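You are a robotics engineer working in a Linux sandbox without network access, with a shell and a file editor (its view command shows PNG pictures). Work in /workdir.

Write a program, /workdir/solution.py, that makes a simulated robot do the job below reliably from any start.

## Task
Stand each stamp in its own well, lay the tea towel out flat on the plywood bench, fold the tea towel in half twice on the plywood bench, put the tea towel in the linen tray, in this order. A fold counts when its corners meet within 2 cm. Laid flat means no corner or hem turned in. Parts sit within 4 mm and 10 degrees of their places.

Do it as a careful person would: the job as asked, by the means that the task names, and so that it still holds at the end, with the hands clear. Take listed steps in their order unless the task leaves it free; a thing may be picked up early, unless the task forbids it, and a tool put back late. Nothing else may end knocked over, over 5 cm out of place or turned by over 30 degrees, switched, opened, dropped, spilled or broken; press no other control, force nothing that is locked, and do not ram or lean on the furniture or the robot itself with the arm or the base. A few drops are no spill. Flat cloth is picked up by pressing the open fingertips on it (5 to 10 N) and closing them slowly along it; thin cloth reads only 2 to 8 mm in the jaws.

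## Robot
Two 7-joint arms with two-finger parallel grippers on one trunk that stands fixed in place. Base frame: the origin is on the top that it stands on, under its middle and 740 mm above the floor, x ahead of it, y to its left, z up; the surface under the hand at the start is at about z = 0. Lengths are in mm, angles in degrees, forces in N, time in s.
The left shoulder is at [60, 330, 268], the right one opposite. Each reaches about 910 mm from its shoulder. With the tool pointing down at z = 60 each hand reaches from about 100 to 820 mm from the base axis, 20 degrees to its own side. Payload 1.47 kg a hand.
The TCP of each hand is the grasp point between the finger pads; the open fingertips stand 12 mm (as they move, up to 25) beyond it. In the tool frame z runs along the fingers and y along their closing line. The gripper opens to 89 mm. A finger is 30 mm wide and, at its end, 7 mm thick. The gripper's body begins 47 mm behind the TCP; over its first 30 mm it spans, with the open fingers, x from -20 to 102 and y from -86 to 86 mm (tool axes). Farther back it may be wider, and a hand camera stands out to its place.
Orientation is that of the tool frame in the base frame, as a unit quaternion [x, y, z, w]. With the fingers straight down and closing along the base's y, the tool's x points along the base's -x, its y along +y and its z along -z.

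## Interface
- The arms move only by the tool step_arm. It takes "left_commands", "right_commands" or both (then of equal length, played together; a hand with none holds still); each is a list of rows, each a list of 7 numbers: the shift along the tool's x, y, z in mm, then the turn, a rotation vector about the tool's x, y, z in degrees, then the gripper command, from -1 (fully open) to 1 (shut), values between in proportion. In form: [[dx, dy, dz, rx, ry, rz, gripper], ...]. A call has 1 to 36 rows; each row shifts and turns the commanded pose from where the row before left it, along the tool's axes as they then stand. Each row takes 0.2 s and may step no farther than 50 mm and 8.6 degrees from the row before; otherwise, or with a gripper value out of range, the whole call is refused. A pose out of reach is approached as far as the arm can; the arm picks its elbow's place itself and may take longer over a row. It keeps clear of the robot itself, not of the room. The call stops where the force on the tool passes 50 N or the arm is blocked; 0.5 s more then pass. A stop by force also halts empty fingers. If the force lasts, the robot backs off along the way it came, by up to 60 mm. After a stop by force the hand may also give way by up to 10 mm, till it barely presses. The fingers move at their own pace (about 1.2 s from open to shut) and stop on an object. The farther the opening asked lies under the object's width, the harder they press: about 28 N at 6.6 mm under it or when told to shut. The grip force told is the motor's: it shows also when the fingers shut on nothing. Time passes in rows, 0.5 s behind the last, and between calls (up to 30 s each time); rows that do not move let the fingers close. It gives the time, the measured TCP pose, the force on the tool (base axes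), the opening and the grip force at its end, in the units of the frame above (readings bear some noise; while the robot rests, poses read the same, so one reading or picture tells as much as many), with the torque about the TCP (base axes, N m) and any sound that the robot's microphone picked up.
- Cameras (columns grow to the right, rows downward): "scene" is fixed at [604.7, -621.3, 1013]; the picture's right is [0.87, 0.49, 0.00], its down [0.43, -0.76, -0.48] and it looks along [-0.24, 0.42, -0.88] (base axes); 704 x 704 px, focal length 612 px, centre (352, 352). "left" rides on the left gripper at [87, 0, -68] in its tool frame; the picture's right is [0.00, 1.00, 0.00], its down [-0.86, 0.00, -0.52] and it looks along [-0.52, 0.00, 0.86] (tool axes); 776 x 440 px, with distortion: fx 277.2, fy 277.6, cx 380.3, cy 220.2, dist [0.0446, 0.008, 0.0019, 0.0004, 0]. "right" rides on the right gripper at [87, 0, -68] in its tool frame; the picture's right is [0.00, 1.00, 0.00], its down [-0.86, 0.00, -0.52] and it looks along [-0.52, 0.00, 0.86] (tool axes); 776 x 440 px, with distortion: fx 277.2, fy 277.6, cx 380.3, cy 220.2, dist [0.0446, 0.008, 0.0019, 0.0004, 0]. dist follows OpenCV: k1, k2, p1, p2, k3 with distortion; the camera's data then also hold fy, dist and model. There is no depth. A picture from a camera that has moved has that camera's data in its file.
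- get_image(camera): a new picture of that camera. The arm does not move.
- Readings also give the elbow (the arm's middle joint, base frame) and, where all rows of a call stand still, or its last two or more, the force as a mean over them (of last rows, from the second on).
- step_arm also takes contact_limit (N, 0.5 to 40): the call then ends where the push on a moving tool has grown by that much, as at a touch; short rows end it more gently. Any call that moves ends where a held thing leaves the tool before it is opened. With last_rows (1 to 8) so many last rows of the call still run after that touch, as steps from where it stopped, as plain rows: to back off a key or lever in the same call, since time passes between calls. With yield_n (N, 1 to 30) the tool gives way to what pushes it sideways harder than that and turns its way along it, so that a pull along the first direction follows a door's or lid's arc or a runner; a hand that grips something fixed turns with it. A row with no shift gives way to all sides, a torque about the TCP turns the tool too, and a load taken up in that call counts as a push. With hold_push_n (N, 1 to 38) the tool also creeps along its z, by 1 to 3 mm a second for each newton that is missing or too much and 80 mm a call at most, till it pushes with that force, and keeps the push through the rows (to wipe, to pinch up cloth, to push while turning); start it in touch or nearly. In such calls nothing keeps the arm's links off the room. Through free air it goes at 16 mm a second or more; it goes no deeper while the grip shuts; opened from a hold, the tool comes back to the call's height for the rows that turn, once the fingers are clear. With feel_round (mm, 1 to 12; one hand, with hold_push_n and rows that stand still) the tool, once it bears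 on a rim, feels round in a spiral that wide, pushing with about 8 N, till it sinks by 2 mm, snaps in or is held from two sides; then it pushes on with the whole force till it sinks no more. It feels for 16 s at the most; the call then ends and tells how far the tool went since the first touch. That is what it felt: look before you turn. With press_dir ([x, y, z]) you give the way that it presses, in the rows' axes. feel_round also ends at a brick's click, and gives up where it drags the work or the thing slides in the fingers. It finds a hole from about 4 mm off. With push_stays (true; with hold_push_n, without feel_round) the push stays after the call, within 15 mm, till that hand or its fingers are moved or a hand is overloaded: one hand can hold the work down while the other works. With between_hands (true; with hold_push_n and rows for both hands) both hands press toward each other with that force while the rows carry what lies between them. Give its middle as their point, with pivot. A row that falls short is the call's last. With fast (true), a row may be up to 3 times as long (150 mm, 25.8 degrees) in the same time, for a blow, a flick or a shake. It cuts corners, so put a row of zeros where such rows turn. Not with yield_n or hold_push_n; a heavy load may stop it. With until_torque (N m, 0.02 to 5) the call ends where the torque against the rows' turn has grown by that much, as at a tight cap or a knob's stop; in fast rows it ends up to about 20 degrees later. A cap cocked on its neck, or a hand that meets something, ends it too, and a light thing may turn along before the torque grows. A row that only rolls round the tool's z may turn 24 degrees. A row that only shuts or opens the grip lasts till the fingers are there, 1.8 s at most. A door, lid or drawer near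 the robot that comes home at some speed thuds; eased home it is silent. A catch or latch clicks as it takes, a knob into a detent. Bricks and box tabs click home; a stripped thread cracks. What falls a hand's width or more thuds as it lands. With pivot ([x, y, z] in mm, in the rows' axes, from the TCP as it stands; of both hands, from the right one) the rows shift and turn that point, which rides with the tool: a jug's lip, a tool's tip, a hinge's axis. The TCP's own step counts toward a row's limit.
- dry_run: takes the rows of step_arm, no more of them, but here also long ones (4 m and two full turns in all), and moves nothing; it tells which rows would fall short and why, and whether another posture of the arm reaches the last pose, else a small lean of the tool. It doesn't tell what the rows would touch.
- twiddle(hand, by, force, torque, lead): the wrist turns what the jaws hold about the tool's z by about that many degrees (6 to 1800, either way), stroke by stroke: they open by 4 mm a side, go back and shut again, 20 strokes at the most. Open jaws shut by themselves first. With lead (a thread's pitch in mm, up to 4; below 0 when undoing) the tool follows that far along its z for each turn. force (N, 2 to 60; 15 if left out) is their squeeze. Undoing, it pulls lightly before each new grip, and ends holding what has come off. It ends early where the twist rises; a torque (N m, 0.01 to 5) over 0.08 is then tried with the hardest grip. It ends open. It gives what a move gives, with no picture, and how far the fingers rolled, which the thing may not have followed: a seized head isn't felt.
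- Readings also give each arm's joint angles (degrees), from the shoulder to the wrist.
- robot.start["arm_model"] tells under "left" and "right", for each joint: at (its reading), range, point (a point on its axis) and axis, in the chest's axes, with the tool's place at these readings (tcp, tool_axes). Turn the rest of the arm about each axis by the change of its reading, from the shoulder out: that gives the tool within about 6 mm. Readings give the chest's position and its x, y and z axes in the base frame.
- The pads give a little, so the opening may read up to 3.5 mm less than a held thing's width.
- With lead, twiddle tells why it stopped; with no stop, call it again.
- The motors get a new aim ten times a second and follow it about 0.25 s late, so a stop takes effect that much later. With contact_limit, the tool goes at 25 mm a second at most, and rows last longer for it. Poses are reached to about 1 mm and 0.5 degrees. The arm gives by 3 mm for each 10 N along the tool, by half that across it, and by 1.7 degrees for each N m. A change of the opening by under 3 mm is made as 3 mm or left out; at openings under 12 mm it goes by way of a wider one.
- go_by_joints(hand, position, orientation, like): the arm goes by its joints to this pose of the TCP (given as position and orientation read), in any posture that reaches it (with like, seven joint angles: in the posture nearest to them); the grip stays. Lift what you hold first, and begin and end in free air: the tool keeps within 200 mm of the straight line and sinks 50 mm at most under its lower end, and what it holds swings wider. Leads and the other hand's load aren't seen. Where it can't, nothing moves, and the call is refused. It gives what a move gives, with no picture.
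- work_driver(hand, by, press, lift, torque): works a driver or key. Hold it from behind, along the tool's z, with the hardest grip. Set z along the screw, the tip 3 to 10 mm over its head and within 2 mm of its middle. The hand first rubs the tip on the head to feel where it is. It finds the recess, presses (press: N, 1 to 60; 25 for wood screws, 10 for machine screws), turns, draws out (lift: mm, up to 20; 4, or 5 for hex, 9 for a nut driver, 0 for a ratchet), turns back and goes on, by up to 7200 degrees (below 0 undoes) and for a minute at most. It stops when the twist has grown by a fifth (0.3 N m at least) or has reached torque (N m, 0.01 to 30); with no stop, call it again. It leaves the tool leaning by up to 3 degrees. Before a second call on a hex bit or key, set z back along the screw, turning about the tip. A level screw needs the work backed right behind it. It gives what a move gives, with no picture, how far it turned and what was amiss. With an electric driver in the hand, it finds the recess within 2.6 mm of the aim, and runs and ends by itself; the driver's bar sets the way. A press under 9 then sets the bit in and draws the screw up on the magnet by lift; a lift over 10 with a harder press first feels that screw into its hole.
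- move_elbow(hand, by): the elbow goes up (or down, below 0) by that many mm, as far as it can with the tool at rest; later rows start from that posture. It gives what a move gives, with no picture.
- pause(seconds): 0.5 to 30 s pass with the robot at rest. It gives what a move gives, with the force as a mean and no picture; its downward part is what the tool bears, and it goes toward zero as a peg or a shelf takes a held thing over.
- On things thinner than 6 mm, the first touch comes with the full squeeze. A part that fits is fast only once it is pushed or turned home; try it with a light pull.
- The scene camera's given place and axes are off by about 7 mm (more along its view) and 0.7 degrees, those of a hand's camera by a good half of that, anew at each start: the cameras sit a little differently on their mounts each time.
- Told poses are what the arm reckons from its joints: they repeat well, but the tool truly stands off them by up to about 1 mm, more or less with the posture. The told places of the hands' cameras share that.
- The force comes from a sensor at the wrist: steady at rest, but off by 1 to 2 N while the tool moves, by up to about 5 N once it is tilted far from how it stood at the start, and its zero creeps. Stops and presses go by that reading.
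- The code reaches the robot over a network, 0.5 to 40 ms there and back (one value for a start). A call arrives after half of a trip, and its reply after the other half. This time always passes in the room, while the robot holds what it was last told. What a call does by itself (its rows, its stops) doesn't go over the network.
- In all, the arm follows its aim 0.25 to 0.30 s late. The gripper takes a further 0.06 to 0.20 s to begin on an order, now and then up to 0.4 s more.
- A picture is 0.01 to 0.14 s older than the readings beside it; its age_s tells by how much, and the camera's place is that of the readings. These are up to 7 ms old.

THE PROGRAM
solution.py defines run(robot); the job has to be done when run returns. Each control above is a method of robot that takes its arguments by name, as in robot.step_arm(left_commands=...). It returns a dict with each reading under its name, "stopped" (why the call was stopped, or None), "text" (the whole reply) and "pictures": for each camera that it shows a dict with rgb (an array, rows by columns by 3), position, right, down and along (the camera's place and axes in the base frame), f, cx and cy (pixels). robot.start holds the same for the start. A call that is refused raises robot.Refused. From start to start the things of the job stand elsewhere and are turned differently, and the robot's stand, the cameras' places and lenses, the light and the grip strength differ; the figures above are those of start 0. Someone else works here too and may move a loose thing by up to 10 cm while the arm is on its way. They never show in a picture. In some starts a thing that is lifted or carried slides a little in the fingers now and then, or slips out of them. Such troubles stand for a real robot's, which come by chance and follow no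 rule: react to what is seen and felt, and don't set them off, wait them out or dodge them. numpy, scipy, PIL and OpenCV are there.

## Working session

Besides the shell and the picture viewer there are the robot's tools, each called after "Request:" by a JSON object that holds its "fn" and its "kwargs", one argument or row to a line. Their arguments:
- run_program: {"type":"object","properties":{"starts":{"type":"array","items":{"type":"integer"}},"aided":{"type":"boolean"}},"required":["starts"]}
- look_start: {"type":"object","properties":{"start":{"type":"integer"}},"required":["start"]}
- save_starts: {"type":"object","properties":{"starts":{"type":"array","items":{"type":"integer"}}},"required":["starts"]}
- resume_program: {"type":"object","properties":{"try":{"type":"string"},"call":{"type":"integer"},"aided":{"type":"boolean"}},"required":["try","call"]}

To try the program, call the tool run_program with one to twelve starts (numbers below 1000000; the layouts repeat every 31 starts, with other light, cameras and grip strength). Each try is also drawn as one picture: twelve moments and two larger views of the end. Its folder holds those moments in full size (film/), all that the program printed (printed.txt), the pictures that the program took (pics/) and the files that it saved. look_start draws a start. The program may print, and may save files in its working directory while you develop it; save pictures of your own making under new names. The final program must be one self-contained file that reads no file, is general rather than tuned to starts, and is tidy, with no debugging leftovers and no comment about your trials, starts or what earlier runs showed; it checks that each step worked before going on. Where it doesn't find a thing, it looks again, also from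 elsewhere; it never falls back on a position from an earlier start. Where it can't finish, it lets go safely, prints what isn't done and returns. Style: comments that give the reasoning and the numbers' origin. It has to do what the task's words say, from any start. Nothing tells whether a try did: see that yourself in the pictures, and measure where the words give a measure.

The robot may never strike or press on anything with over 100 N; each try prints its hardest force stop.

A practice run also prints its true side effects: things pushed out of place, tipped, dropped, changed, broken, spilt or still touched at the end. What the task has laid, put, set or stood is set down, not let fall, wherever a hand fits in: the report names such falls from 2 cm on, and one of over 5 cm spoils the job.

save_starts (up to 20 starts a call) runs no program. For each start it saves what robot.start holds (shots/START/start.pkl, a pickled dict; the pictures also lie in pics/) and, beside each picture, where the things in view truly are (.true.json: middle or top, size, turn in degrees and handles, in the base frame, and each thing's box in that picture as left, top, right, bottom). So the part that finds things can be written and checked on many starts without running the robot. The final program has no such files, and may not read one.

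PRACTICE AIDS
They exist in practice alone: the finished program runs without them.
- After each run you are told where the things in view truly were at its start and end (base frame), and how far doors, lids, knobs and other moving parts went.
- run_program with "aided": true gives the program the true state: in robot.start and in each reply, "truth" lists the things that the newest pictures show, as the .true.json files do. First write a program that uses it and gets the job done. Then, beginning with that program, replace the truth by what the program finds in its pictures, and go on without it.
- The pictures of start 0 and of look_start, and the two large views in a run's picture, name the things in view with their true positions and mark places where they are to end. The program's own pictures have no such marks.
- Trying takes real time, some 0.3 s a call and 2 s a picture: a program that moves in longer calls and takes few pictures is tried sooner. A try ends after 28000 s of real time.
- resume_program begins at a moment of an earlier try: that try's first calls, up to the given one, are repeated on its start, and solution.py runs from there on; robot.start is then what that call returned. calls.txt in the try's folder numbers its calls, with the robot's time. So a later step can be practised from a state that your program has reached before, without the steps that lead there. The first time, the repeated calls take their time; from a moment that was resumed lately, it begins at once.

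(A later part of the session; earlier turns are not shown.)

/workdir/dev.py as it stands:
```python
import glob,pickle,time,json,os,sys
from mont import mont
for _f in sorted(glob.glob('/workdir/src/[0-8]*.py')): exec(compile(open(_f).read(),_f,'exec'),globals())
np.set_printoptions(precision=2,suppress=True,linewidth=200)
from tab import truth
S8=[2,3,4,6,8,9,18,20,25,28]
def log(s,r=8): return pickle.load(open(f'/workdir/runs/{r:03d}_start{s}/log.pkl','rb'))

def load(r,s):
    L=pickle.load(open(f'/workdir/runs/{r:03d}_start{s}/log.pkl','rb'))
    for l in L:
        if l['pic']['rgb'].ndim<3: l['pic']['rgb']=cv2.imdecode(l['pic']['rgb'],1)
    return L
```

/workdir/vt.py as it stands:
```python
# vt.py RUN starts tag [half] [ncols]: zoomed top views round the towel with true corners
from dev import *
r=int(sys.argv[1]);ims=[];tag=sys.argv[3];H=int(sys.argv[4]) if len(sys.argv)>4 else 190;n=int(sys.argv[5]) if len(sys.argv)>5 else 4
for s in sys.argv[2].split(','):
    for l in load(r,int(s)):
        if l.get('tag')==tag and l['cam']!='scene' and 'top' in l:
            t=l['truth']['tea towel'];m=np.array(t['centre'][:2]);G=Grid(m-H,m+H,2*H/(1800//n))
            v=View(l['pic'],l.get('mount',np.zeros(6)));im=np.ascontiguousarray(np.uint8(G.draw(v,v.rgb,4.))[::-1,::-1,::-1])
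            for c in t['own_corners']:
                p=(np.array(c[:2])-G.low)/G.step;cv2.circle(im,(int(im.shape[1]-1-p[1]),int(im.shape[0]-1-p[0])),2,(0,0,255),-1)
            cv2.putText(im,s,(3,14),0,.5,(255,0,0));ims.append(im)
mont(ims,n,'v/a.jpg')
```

View /workdir/v/a.jpg

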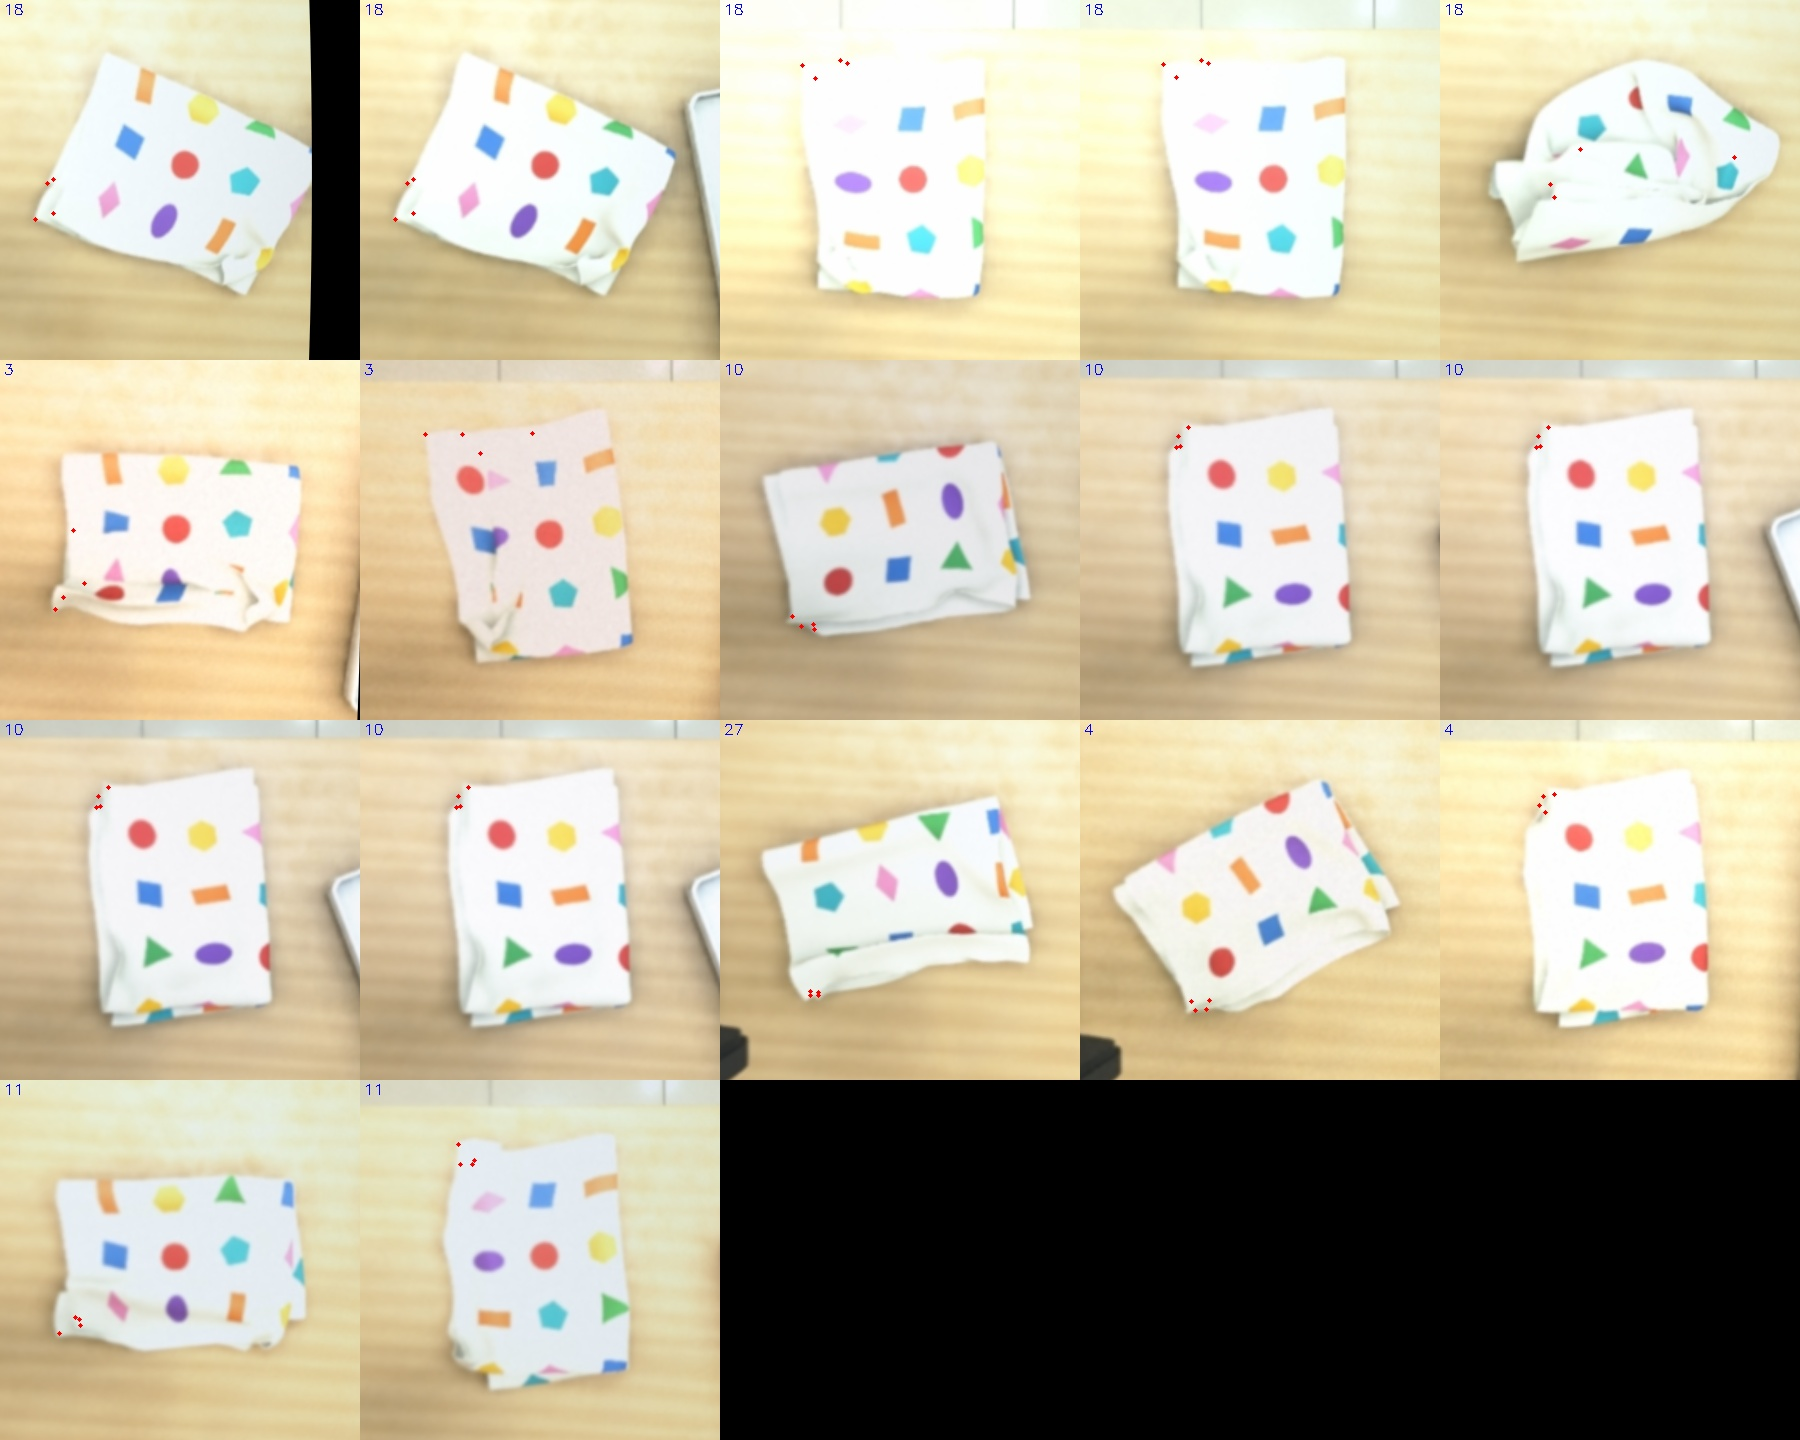

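```bash
cd /workdir && for r in 027 028 029; do for d in runs/${r}_start*; do echo "== $d: $(grep -E "EXP (F2 |T |lay )" $d/notes.txt | cut -c1-70 | tr '\n' '|')"; done; done; cat src/70_towel.py
```

```text
== runs/027_start0: EXP F2 [-9,86,1] [15,-6,0] [-80,-121,-4] [2,0,6] 147|EXP T [-74,-517,54] [16,49,-34] [-99,-28,10] [31,96,-28] 104|
== runs/027_start1: EXP F2 [14,194,-2] [-8,-4,3] [152,164,-29] [-145,-153,26] |EXP T [-109,-221,5] [-9,-13,2] [112,201,21] [-107,-202,1] |
== runs/027_start18: 
== runs/027_start22: EXP F2 [-8,113,1] [17,-2,3] [124,197,16] [-121,-191,0] |EXP T [-132,-455,14] [11,218,-13] [95,276,-18] [-117,-39,5] |
== runs/027_start26: EXP F2 [35,86,-25] [2,-5,-1] [149,165,-28] [-142,-165,35] |EXP T [-84,-544,1] [-2,-3,2] [177,28,3] [-132,-25,0] |
== runs/027_start30: 
== runs/027_start31: 
== runs/027_start32: 
== runs/027_start36: EXP F2 [16,115,1] [3,-10,1] [160,180,-2] [-150,-175,0] |EXP T [-86,-337,26] [-5,2,4] [182,196,13] [-175,-173,-21] |
== runs/027_start49: EXP F2 [35,83,-24] [1,1,0] [179,159,-29] [-163,-147,28] |EXP T [-114,-166,1] [12,-12,0] [132,220,-4] [-77,-195,4] |
== runs/027_start5: 
== runs/027_start57: EXP F2 [-9,92,1] [43,-3,-31] [38,72,-10] [-6,-67,5] 81|EXP T [-266,-410,5] [123,113,10] [222,140,2] [-111,-23,17] |
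== runs/028_start0: EXP F2 [-252,26,3] [2,28,-2] [-4,-1,-6] [-9,5,9] 28|EXP T [-190,-351,5] [45,26,0] [-27,-60,4] [-9,-13,0] 127|
== runs/028_start1: EXP F2 [-276,100,1] [5,33,3] [-10,1,2] [5,16,8] 33|EXP T [-71,-434,13] [-54,200,-5] [-102,109,-33] [39,80,30] |
== runs/028_start18: EXP F2 [-275,-168,10] [-4,2,-8] [0,-17,0] [5,11,-9] 17|
== runs/028_start22: EXP F2 [-270,-118,4] [5,-31,13] [0,1,2] [13,-13,-3] 33|EXP T [-219,-426,13] [70,-32,-6] [-1,1,2] [52,-23,-8] 77|
== runs/028_start26: EXP F2 [-276,-166,7] [10,-12,-6] [1,3,2] [0,0,-6] 17|EXP T [-90,-293,1] [-10,39,0] [5,-20,0] [-32,53,0] 61|
== runs/028_start30: EXP F2 [-284,-17,1] [2,22,0] [-7,-4,1] [1,6,7] 22|EXP T [-70,-388,5] [0,1,21] [0,10,-4] [-2,1,12] 21|
== runs/028_start31: EXP F2 [-258,18,2] [4,34,-1] [-6,1,-7] [-16,8,6] 36|EXP T [-154,-327,5] [33,-9,0] [4,3,-6] [3,14,6] 38|
== runs/028_start32: EXP F2 [-272,106,1] [4,-7,2] [0,14,-5] [2,-4,5] 17|EXP T [-148,-230,5] [-6,-6,2] [12,6,-6] [-4,-6,6] 15|
== runs/028_start36: EXP F2 [-278,-126,13] [23,-30,20] [-2,-6,1] [13,-15,-12] 42|EXP T [-212,-457,25] [84,-73,-20] [10,-2,0] [75,-38,-20] 113|
== runs/028_start49: EXP F2 [-272,-160,6] [-3,-13,-2] [3,10,2] [5,-6,-5] 20|
== runs/028_start5: EXP F2 [-282,73,2] [-1,-11,1] [-1,19,-7] [10,-13,6] 20|
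== runs/028_start57: EXP F2 [-270,-171,3] [-1,-5,-2] [3,-29,0] [10,15,-2] 29|EXP T [-145,-494,12] [8,3,-5] [250,-101,-27] [-239,117,20] |
== runs/029_start0: EXP lay [15,15] 1 side -22 over [-31,28] (5, '[-4,-12]') low 5 [[0,1],|EXP lay [15,15] 0 side -22 over [-13,11] (5, '[-2,-3]') low 5 [[9,1],[|EXP lay [5,5] 0 side -22 over [-18,1] (5, '[-9,-3]') low 6 [[9,0],[-10|EXP lay [24,6] 0 side -22 over [-16,8] (5, '[-5,-3]') low 5 [[8,-1],[-|EXP lay [35,5] 0.5 side -22 over [-22,34] (5, '[4,-11]') low 5 [[1,0],|EXP lay [40,-15] 0.5 side -22 over [-19,34] (5, '[6,-11]') low 5 [[3,-|EXP lay [40,-15] 0.5 side -22 over [-18,37] (5, '[8,-11]') low 4 [[1,1|EXP lay [40,-15] 0.5 side -22 over [-15,37] (5, '[9,-10]') low 4 [[1,1|EXP lay [15,15] 1 side 9 over False (0, 0) low 2 [[17,-1],[-20,4]]|EXP lay [15,15] 0 side 9 over False (0, 0) low 2 [[26,-9],[-19,7]]|EXP lay [5,5] 0 side 9 over False (0, 0) low 2 [[29,-22],[-13,5]]|EXP lay [11,19] 0 side 9 over False (0, 0) low 2 [[13,-17],[-10,4]]|EXP F2 D [2,-1,-1] A [54,-2,-1] B [-96,-179,23] MAX 233|
== runs/029_start1: EXP lay [15,15] 1 side 22 over [16,-40] (5, '[-15,16]') low 5 [[0,1],[|EXP lay [15,15] 0 side 22 over [-3,-23] (5, '[-14,9]') low 5 [[-10,1],|EXP lay [5,5] 0 side 22 over [-4,-27] (5, '[-17,9]') low 7 [[-10,0],[9|EXP lay [6,24] 0 side 22 over [-3,-23] (5, '[-14,8]') low 5 [[-10,-1],|EXP lay [17,40] 0.5 side 22 over [26,-20] (5, '[0,15]') low 5 [[-1,0],|EXP lay [1,40] 0.5 side 22 over [27,-26] (5, '[-2,14]') low 5 [[-1,1],|EXP lay [-12,40] 0.5 side 22 over [21,-27] (5, '[-4,13]') low 5 [[0,0]|EXP lay [-15,40] 0.5 side 22 over [22,-28] (5, '[-5,13]') low 5 [[-1,1|EXP lay [15,15] 1 side 6 over [-1,-14] (3, '[-8,-16]') low 1 False|EXP lay [15,15] 0 side 6 over [-11,-10] (3, '[-11,-14]') low 1 False|EXP lay [5,5] 0 side 6 over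 [-17,-21] (3, '[-19,-12]') low 2 [[-8,-1],|EXP lay [13,17] 0 side 6 over [-8,-13] (3, '[-11,-10]') low 1 False|EXP lay [24,32] 0.5 side 6 over [7,-1] (2, '[4,-11]') low 0 False|EXP lay [19,30] 0.5 side 6 over [2,-2] (2, '[1,-8]') low 0 False|EXP F2 D [0,-24,-1] A [3,-17,3] B [-1,-9,5] MAX 23|EXP T D [-54,-100,0] A [-18,2,6] B [-9,-6,5] MAX 113|
== runs/029_start12: EXP lay [12,12] 0.5 side -21 over [-30,8] (5, '[-13,-7]') low 5 [[4,1]|EXP lay [35,16] 0.5 side -21 over [-21,19] (5, '[-3,-7]') low 5 [[5,1]|EXP lay [40,7] 0.5 side -21 over [-22,24] (5, '[-1,-8]') low 5 [[4,0],|EXP lay [40,-6] 0.5 side -21 over [-26,24] (5, '[-3,-9]') low 5 [[2,0]|EXP lay [14,14] 0.5 side -1 over False (1, '[2,37]') low 2 [[-5,3],[-2|EXP F2 D [-3,10,-2] A [11,15,1] B [-180,-162,-2] MAX 261|
== runs/029_start2: EXP lay [12,12] 0.5 side 17 over [2,-32] (5, '[-17,7]') low 5 [[-6,1],|EXP lay [21,39] 0.5 side 17 over [19,-21] (5, '[-3,6]') low 5 [[-5,0],|EXP lay [13,40] 0.5 side 17 over [28,-17] (5, '[4,10]') low 5 [[-2,0],|EXP lay [-5,40] 0.5 side 17 over [30,-19] (5, '[3,11]') low 5 [[-2,1],|EXP lay [14,14] 0.5 side 5 over [-31,-27] (3, '[-29,-7]') low 3 [[-12,|EXP lay [40,40] 0.5 side 5 over [4,-4] (3, '[0,-8]') low 1 False|EXP F2 D [0,-25,0] A [-8,-15,3] B [-8,-10,3] MAX 25|EXP T D [-17,-3,1] A [-12,-9,3] B [-4,-19,3] MAX 20|
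== runs/029_start20: EXP lay [12,12] 0.5 side 24 over [11,-37] (5, '[-16,12]') low 5 [[-5,2|EXP lay [16,40] 0.5 side 24 over [37,-23] (5, '[4,14]') low 5 [[-2,1],|EXP lay [-7,40] 0.5 side 24 over [32,-25] (5, '[1,14]') low 5 [[-1,1],|EXP lay [-15,40] 0.5 side 24 over [34,-26] (4, '[-4,11]') low 5 [[-1,1|EXP lay [14,14] 0.5 side 5 over [-24,-26] (3, '[-25,-12]') low 2 [[28,|EXP lay [40,40] 0.5 side 5 over [4,0] (3, '[2,-11]') low 2 [[2,1],[-14|EXP F2 D [-3,-21,-3] A [-1,-17,4] B [0,-7,4] MAX 21|EXP T D [-35,-113,-12] A [4,-12,15] B [21,-19,4] MAX 118|
== runs/029_start27: EXP lay [15,15] 1 side 19 over [20,-42] (5, '[-14,11]') low 5 [[-1,1],|EXP lay [15,15] 0 side 19 over [-4,-21] (5, '[-13,2]') low 5 [[-12,1],|EXP lay [5,5] 0 side 19 over [-4,-25] (5, '[-15,2]') low 8 [[-13,0],[1|EXP lay [7,23] 0 side 19 over [-2,-21] (5, '[-13,3]') low 5 [[-12,-1],|EXP lay [17,40] 0.5 side 19 over [27,-20] (5, '[2,9]') low 5 [[-4,0],[|EXP lay [0,40] 0.5 side 19 over [28,-25] (5, '[-1,9]') low 5 [[-2,0],[|EXP lay [-15,40] 0.5 side 19 over [25,-23] (5, '[0,11]') low 5 [[-1,1]|EXP lay [-15,40] 0.5 side 19 over [30,-24] (4, '[-4,9]') low 5 [[-2,0]|EXP lay [15,15] 1 side 7 over [-16,-36] (3, '[-25,-7]') low 2 [[27,-12|EXP lay [15,15] 0 side 7 over [-28,-27] (3, '[-28,-2]') low 2 [[34,-9]|EXP lay [5,5] 0 side 7 over [-38,-32] (3, '[-35,-2]') low 3 [[-1,3],[-|EXP lay [12,18] 0 side 7 over [-25,-30] (3, '[-27,-1]') low 2 [[38,-6]|EXP lay [40,40] 0.5 side 7 over [3,-2] (3, '[1,-3]') low 2 [[11,-8],[-|EXP F2 D [6,-32,0] A [5,-23,3] B [0,-13,3] MAX 32|EXP T D [-25,-66,0] A [-20,4,4] B [-8,-16,2] MAX 70|
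== runs/029_start3: EXP lay [12,12] 0.5 side -27 over [-29,19] (5, '[-7,-10]') low 5 [[3,1|EXP lay [30,6] 0.5 side -27 over [-25,28] (5, '[-1,-10]') low 5 [[3,1]|EXP lay [40,-9] 0.5 side -27 over [-20,37] (5, '[7,-11]') low 4 [[1,1]|EXP lay [40,-15] 0.5 side -27 over [-21,36] (5, '[6,-11]') low 4 [[0,1|EXP lay [14,14] 0.5 side 2 over False (0, 0) low 3 [[10,1],[-12,7]]|EXP F2 D [5,3,-2] A [12,12,3] B [-161,-177,-2] MAX 256|
== runs/029_start7: EXP lay [12,12] 0.5 side -26 over [-37,14] (5, '[-14,-9]') low 5 [[5,1|EXP lay [38,13] 0.5 side -26 over [-30,32] (5, '[-2,-10]') low 5 [[4,-|EXP lay [40,-3] 0.5 side -26 over [-30,36] (5, '[0,-11]') low 5 [[4,-2|EXP lay [40,-15] 0.5 side -26 over [-30,36] (5, '[0,-11]') low 5 [[5,-|EXP lay [14,14] 0.5 side -7 over [-15,-10] (3, '[-12,20]') low 3 [[20,|EXP lay [30,28] 0.5 side -7 over [-1,7] (3, '[3,19]') low 1 False|EXP lay [29,23] 0.5 side -7 over [-6,6] (3, '[0,18]') low 2 [[10,7],[-|EXP lay [32,20] 0.5 side -7 over [-4,5] (3, '[2,16]') low 2 [[7,8],[-5|EXP F2 D [-4,11,-3] A [-1,23,-1] B [-12,-19,12] MAX 45|EXP T D [-91,-124,-9] A [30,-23,-6] B [7,-3,11] MAX 157|


# ---------------------------------------------------------------- seeing the towel

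# The towel's own axes: u along its long hems, v along its short ones, from its middle. Both faces
# bear 7 by 5 shapes, and their colour steps on by one in a row and by three in a column.
TOWEL = np.array([438.0, 308.0])
CELLS = np.array([(column, row) for column in range(7) for row in range(5)])
SPOTS = (CELLS - [3, 2]) * 57.0
INKS = (CELLS @ [1, 3]) % 8
PRINT = np.column_stack([SPOTS, INKS])  # rows of a place and a colour, like these, are called marks
LAYER = 1.8                             # the cloth's thickness
INK_HUES = [(352, 15), (200, 240), (72, 149), (35, 72), (15, 35), (240, 298), (298, 352), (149, 200)]
INK_AREAS = np.array([450.0, 410, 290, 495, 435, 430, 320, 410])
FLAT = 15.0  # what a margin may fall short by: hems wave by 7 mm, and one that is turned in takes 20 or more
BENCH_MAP = Grid([30, -520], [760, 420], 1.5)


def disc(diameter):
    """A round kernel of that many mm on the bench's map."""
    return cv2.getStructuringElement(cv2.MORPH_ELLIPSE, (int(diameter / BENCH_MAP.step) | 1,) * 2)


def find_shapes(image):
    """The print's shapes on the bench's map: rows of x, y, colour and the share of the shape that shows."""
    hue, saturation, value = cv2.split(cv2.cvtColor(image / 255, cv2.COLOR_RGB2HSV))
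    saturation *= value > 0.2
    hue -= 3 * ramp(value, 0.96, 1.0) * (hue > 25) * (hue < 72)  # glare turns orange toward yellow
    ground = cv2.morphologyEx(saturation, cv2.MORPH_OPEN, disc(34))
    ink = saturation - ground
    # Half of a shape's strength marks its true border, however blurred the picture is.
    inked = (ink > 0.5 * cv2.dilate(ink, np.ones((7, 7)))) & (ink > 0.1) & (ground < 0.33)
    found = []
    for k, (low, high) in enumerate(INK_HUES):
        mask = cv2.morphologyEx(np.uint8(inked & ((hue - low) % 360 < (high - low) % 360)),
                                cv2.MORPH_OPEN, np.ones((3, 3)))
        count, labels, boxes, middles = cv2.connectedComponentsWithStats(mask)
        for i in range(1, count):
            column, row, width, height, area = boxes[i]
            share = area * BENCH_MAP.step ** 2 / INK_AREAS[k]
            patch = np.s_[row:row + height, column:column + width]
            strength = saturation[patch][labels[patch] == i].max()
            if 0.2 < share < 1.9 and max(width, height) < 36 and strength > (0.48 if k in (YELLOW, ORANGE) else 0.22):
                found.append((*BENCH_MAP.low + BENCH_MAP.step * middles[i, ::-1], k, share))
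    return np.array(found).reshape(-1, 4)


def whole_shapes(view, layers):
    """The shapes that show fully, on top of that many layers of cloth."""
    shapes = find_shapes(BENCH_MAP.draw(view, view.rgb, layers * LAYER))
    return shapes[np.abs(shapes[:, 3] - 1.1) < 0.45]


def label_shapes(shapes):
    """Which shape lies in each cell of the print (-1: none), however the towel is crumpled.
    Cloth doesn't stretch, which rules readings out, and where it lies smooth, neighbours keep
    their spacing, which speaks for one. A beam search takes the shapes one by one."""
    shape, cell = np.nonzero(shapes[:, 2, None] == INKS)
    places, shares = shapes[shape, :2], np.minimum(shapes[shape, 3] + 0.2, 1)
    apart = np.linalg.norm(places[:, None] - places, axis=-1)
    along = np.linalg.norm(SPOTS[cell][:, None] - SPOTS[cell], axis=-1)
    smooth = np.exp(-((apart - along) / 9) ** 2)
    gain = np.outer(shares, shares) * ((along < 60) * (0.3 + 0.7 * smooth) + (along // 20 == 3) * 0.5 * smooth)
    gain -= np.maximum(apart - 1.06 * along - 10, 0) / 8
    gain[along == 0] = -99
    gaps = np.linalg.norm(shapes[:, None, :2] - shapes[:, :2], axis=-1)
    order = [int(((gaps < 90) @ np.minimum(shapes[:, 3], 1)).argmax())]
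    while len(order) < len(shapes):
        gap = gaps[order].min(0) / np.minimum(shapes[:, 3], 0.8)
        gap[order] = np.inf
        order.append(int(gap.argmin()))
    scores, chosen = np.zeros(1), np.zeros((1, len(shape)))
    for i in order:
        options = np.flatnonzero(shape == i)
        scores = np.column_stack([scores[:, None] + chosen @ gain[:, options] - 0.15, scores])
        beam, option = np.unravel_index(np.argsort(-scores, axis=None)[:1500], scores.shape)
        scores, chosen = scores[beam, option], chosen[beam]
        taken = option < len(options)
        chosen[taken, options[option[taken]]] = 1
    labels = np.full(len(CELLS), -1)
    labels[cell[chosen[0] > 0]] = shape[chosen[0] > 0]
    return labels


class Sheet:
    """Where a smooth part of the towel lies; `face` is -1 where its other side is up."""

    def __init__(self, middle, yaw, face):
        self.middle, self.yaw, self.face = np.array(middle, float), yaw, face

    def point(self, own):
        return self.middle + turned(np.multiply(own, [1, self.face]), self.yaw)

    def own(self, points):
        return turned(points - self.middle, -self.yaw) * [1, self.face]


def sheet_through(own, places, face, weights=None):
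    """The sheet that best brings points in the towel's own axes to these places."""
    weights = np.ones(len(own)) if weights is None else weights
    a, b = np.multiply(own, [1, face]) @ [1, 1j], np.asarray(places) @ [1, 1j]
    a0, b0 = np.average(a, weights=weights), np.average(b, weights=weights)
    yaw = np.degrees(np.angle((weights * (b - b0) * np.conj(a - a0)).sum()))
    return Sheet([b0.real, b0.imag] - turned([a0.real, a0.imag], yaw), yaw, face)


def pairs_of(sheet, marks, shapes, reach):
    """The marks that have a shape of their colour within reach of where the sheet has them:
    their own places, and those of the shapes."""
    gaps = np.linalg.norm(sheet.point(marks[:, :2])[:, None] - shapes[:, :2], axis=-1)
    gaps[marks[:, 2, None] != shapes[:, 2]] = np.inf
    mark, shape = np.nonzero(gaps <= gaps.min(1, keepdims=True, initial=reach))
    return marks[mark, :2], shapes[shape, :2]


class Fit:
    """Marks on a picture's shapes, from a guess that may be 50 mm off: no colour comes twice within 160 mm."""

    def __init__(self, guess, marks, shapes):
        self.sheet = Sheet(guess.middle, guess.yaw, guess.face)
        self.own, self.places = pairs_of(guess, marks, shapes, 50)
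        if len(self.own):
            self.sheet.middle += np.median(self.places - guess.point(self.own), 0)
        for reach in (20, 14):
            self.own, self.places = pairs_of(self.sheet, marks, shapes, reach)
            if len(self.own) > 1:
                self.sheet = sheet_through(self.own, self.places, guess.face)
        self.count = len(self.own)

    def points(self, own):
        """Cloth gives, so each point goes mainly by the shapes next to it."""
        return np.array([sheet_through(self.own, self.places, self.sheet.face,
                                       np.exp(-np.linalg.norm(self.own - point, axis=1) / 50)).point(point)
                         for point in own])


def search(marks, shapes, faces=(1, -1)):
    """The best fit of the marks anywhere, tried from every two neighbours; None under four shapes."""
    shapes = shapes[shapes[:, 3] > 0.6]
    shape, mark = np.nonzero(shapes[:, 2, None] == marks[:, 2])
    places, own = shapes[shape, :2], marks[mark, :2]
    apart, along = (np.linalg.norm(p[:, None] - p, axis=-1) for p in (places, own))
    sheets = [sheet_through(own[two], places[two], face) for face in faces
              for two in np.argwhere(np.triu((np.abs(apart - along) < 7) & (along > 45) & (along < 90)))]
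    best = max(sheets, key=lambda sheet: sum(len(pairs_of(sheet, marks, shapes, reach)[0]) for reach in (8, 16)),
               default=None)
    fit = best and Fit(best, marks, shapes)
    return fit if fit and fit.count > 3 else None


def overshoot(sheet, end, shapes, onward):
    """By how much the two corners of an end (corners, marks) will lie beyond their places on a sheet,
    going by a row of its shapes; None if that doesn't show."""
    corners, marks = end
    own, places = pairs_of(sheet, marks, shapes, 40)
    overshoot.more = len(own), I(np.median(places - sheet.point(own), 0) @ np.array([onward, turned(onward, 90)]).T) if len(own) else 0  #DBG
    if len(own) < 2:
        return None
    line = corners[0] - corners[1]
    share = (own - corners[1]) @ line / (line @ line)
    rows = np.vstack([np.column_stack([share, 1 - share]), [0.03, -0.03]])  # the last row steadies a short line
    return np.linalg.lstsq(rows, [*(places - sheet.point(own)) @ onward, 0], rcond=None)[0]


class Pattern:
    """The marks and corners of this very towel, measured as it lies flat: woven cloth is never quite true,
    and its corners lie up to 10 mm off a rectangle's. Here x points to the far hem and y to the left."""

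    def __init__(self, seen, far, near):
        sheet = Sheet((far + near).mean(0) / 2, bearing((far - near).sum(0)), 1)
        self.marks = np.column_stack([sheet.own(seen.places), INKS])
        self.far, self.near = sheet.own(far), sheet.own(near)  # the left corner comes first
        self.sides = (self.far + self.near) / 2

    def part(self, columns, rows):
        """The marks from one column to another and from one row to another, counted from the middle."""
        steps = np.round(self.marks[:, :2] / (SPOTS[1, 1] - SPOTS[0, 1]))
        low, high = np.transpose([columns, rows])
        return self.marks[((steps >= low) & (steps <= high)).all(1)]


class Sighting:
    """What one picture shows of the towel, outside some boxes that hold other things."""

    def __init__(self, view, boxes, layers=1):
        self.image = BENCH_MAP.draw(view, view.rgb, layers * LAYER)
        self.hidden = ~view.shows(at_height(BENCH_MAP.xy, 0.0))
        shapes = find_shapes(self.image)
        self.shapes = shapes[np.min([box_distance(shapes[:, :2], box) for box in boxes], 0) > 5]
        labels = label_shapes(self.shapes) if len(self.shapes) else np.full(len(CELLS), -1)
        self.known = labels >= 0
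        if self.known.sum() < 4:
            raise Trouble("the tea towel isn't in sight")
        self.places = self.shapes[labels, :2]
        self.shares = self.shapes[labels, 3] * self.known
        faint = np.flatnonzero(self.shares < 0.6)
        for cell in faint if len(faint) < 3 else []:  # glare can take a shape that its neighbours vouch for
            sheet = self.patch(*CELLS[cell])
            if sheet:
                self.places[cell], self.shares[cell] = sheet.point(SPOTS[cell]), 1.0
        # The colour cast varies, so tints are measured from the cloth's own in this very picture.
        tint = self.image / (self.image.sum(-1, keepdims=True) + 1)
        tint -= np.median(BENCH_MAP.read(tint, self.places[self.known, None] + ring(8, 24, 24)), (0, 1))
        self.tinge, self.warmth = np.linalg.norm(tint, axis=-1), tint @ [1, 0, -1]

    def trace(self, front, boxes):
        """The towel's outline: the pale patch round the print, short of the bench's front edge."""
        light = self.image.max(-1)
        other = self.hidden | (BENCH_MAP.xy[..., 0] > front - 4) | (light < 0.45 * np.median(light[~self.hidden]))
        for box in boxes:
            other |= box_distance(BENCH_MAP.xy, box) < 2
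        cells = (self.places[self.known] - BENCH_MAP.low) / BENCH_MAP.step
        blank = np.ones(light.shape, np.uint8)
        blank[tuple(np.int32(cells).T)] = 0
        away = cv2.distanceTransform(blank, cv2.DIST_L2, 5) * BENCH_MAP.step  # from the nearest shape
        # Sheen makes the wood pale in places, so each part of the hem is held against the wood next to it.
        bare = np.float32((away > 70) & ~other)
        wood, weight = (cv2.GaussianBlur(np.float32(part), (0, 0), 16) for part in (self.tinge * bare, bare))
        woodiness = self.tinge / np.maximum((wood + 0.002 * np.median(self.tinge[bare > 0])) / (weight + 0.002), 0.012)
        other |= (woodiness > 0.65) | (away > 100)
        sure = cv2.morphologyEx(np.uint8((woodiness < 0.25) & (away < 70) & ~other), cv2.MORPH_OPEN, disc(7))
        # Between the sure parts, the sharpest edge decides.
        pale = np.uint8(cv2.watershed(np.uint8(self.image), np.int32(sure + 2 * other)) == 1)
        border = max(cv2.findContours(pale, cv2.RETR_EXTERNAL, cv2.CHAIN_APPROX_SIMPLE)[0],
                     key=lambda line: sum(cv2.pointPolygonTest(line, cell[::-1].copy(), False) > 0 for cell in cells))
        cloth = cv2.drawContours(np.zeros(pale.shape, np.float32), [border], 0, 1.0, cv2.FILLED)
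        self.cloth = (cloth + cv2.dilate(cloth, np.ones((3, 3)))) / 2  # the watershed's line is half cloth
        points = BENCH_MAP.low + BENCH_MAP.step * border[:, 0, ::-1]
        middle, _, yaw = cv2.minAreaRect(np.float32(points))
        yaw = nearest(yaw, 0, 90)
        self.box = np.array(middle), yaw, np.ptp(turned(points, -yaw), axis=0)
        self.overhangs = points[:, 0].max() > front - 8
        self.whole = not (self.hidden & (cv2.dilate(cloth, disc(12)) > 0)).any()
        return self

    def front_edge(self, beyond):
        """The x at which the wood's warm tint drops most, all along the bench."""
        warmth = self.warmth[:, ~self.hidden[BENCH_MAP.xy[:, 0, 0] > beyond].any(0)]
        drop = np.percentile(cv2.blur(warmth[:-6] - warmth[6:], (1, 5)), 60, axis=1)
        ahead = BENCH_MAP.xy[3:-3, 0, 0]
        return float(ahead[(drop * (ahead > beyond)).argmax()])

    def reach(self, point, direction, half=10.0):
        """How far the cloth goes on from a point, on a strip to both sides of a ray."""
        steps = np.arange(-24.5, 70)
        strip = point + steps[:, None, None] * direction + np.linspace(-half, half, 7)[:, None] * turned(direction, 90)
        return float(np.percentile(BENCH_MAP.read(self.cloth, strip).sum(0), 65)) - 25

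    def corner(self, guess, u, v):
        """The outline's corner near a guess; u and v point outward along its two hems."""
        inner = guess - 20 * (u + v)
        for way in (u, v, u, v):
            inner = inner + way * (self.reach(inner, way) - 20)
        corner = inner + 20 * (u + v)
        for way, other in ((u, v), (v, u)) * 2:  # hems are wavy, so each is followed into the corner
            near, far = (self.reach(corner - 20 * way - off * other, way, 5.0) - 20 for off in (10, 25))
            corner = corner + way * (near + np.clip(near - far, -8, 8) * 10 / 15)
        return corner

    def box_end(self, ahead):
        """The outline's two corners at its far end (1) or its near one (-1), the left one first."""
        middle, yaw, size = self.box
        return np.array([self.corner(middle + turned(size / 2 * [ahead, left], yaw),
                                     ahead * heading(yaw), left * heading(yaw + 90)) for left in (1, -1)])

    def hem(self, column):
        """The two corners beyond a border column, the left one first; None unless both lie flat."""
        if max(self.lack(column, row) for row in (0, 4)) > FLAT:
            return None
        corners = []
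        for row in (0, 4):
            sheet, signs = self.patch(column, row), np.sign(SPOTS[5 * column + row])
            u, v = (sheet.point(signs * axis) - sheet.middle for axis in np.eye(2))
            corners.append(self.corner(sheet.point(signs * TOWEL / 2), u, v))
        return np.array(sorted(corners, key=lambda corner: -corner[1]))

    def patch(self, column, row):
        """The sheet through the shapes round a cell, if they lie smooth; else None."""
        cells = (np.abs(CELLS - [column, row]).max(1) <= 1) & (self.shares > 0.6)
        if cells.sum() < 3 or np.ptp(CELLS[cells], axis=0).min() == 0:
            return None
        own, places = SPOTS[cells], self.places[cells]
        error, sheet = min(((np.linalg.norm(sheet.point(own) - places, axis=1).max(), sheet) for sheet in
                            (sheet_through(own, places, face) for face in (1, -1))), key=lambda pair: pair[0])
        return sheet if error < 9 else None

    def lack(self, column, row):
        """By how much the margin outside a shape at the border falls short of its full width."""
        sheet, cell = self.patch(column, row), 5 * column + row
        if sheet is None or self.shares[cell] < 0.6:
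            return np.inf
        margin = (TOWEL / 2 - np.abs(SPOTS[cell])) * np.sign(SPOTS[cell]) * [column in (0, 6), row in (0, 4)]
        ways = [way for way in (margin, margin * [1, 0], margin * [0, 1]) if way.any()]
        return max(np.linalg.norm(way) - self.reach(self.places[cell], unit(sheet.point(way) - sheet.middle),
                                                    2.0 if way.all() else 10.0) for way in ways)

    def flatness(self):
        """The worst fault of a towel that should lie flat, in mm: of a margin, or of the print's spacing."""
        if self.shares.min() < 0.6:
            return np.inf
        places = self.places.reshape(7, 5, 2)
        steps = np.concatenate([np.linalg.norm(np.diff(places, axis=axis), axis=-1).ravel() for axis in (0, 1)])
        return max(SPOTS[1, 1] - SPOTS[0, 1] - steps.min(),
                   *[self.lack(*cell) for cell in CELLS if cell[0] in (0, 6) or cell[1] in (0, 4)])


TRAY_SIZE, TRAY_RIM, TRAY_FLOOR = (285.0, 215.0), 25.0, 4.0


def spot_tray(view, around, span):
    """The tray's box within `span` mm of a place, and how clearly it shows: white within its rim,
    wood outside."""
    grid = Grid(np.subtract(around, span + 198), np.add(around, span + 199), 3.0)
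    hue, saturation, value = cv2.split(cv2.cvtColor(grid.draw(view, view.rgb, TRAY_RIM) / 255, cv2.COLOR_RGB2HSV))
    wood = np.median(saturation[(hue > 15) & (hue < 60) & (saturation > 0.2)])
    white = np.float32((1 - 2 * ramp(saturation / wood, 0.45, 0.75)) * (value > 0.3))
    cells = np.stack(np.mgrid[-66:67, -66:67], -1) * grid.step

    def likeness(yaw):
        outside = box_distance(cells, ([0, 0], yaw, TRAY_SIZE))
        pattern = np.float32(np.clip(-outside / 3, -1, 1) * np.where(np.abs(outside) < 15, 1, 0.1 * (outside < 0)))
        score = cv2.matchTemplate(white, pattern, cv2.TM_CCORR) / np.abs(pattern).sum()
        row, column = np.unravel_index(score.argmax(), score.shape)
        return float(score.max()), tuple(grid.xy[row + 66, column + 66]), yaw

    best = max(likeness(yaw) for yaw in range(-90, 90, 5))
    score, middle, yaw = max(likeness(best[2] + turn) for turn in range(-3, 4))
    return (np.array(middle), yaw, TRAY_SIZE), score
```

```bash
cd /workdir && python3 vt.py 31 6,12,18,3,7,10,22,27,4,11 F1 200 6
```

```text
(no output)
```

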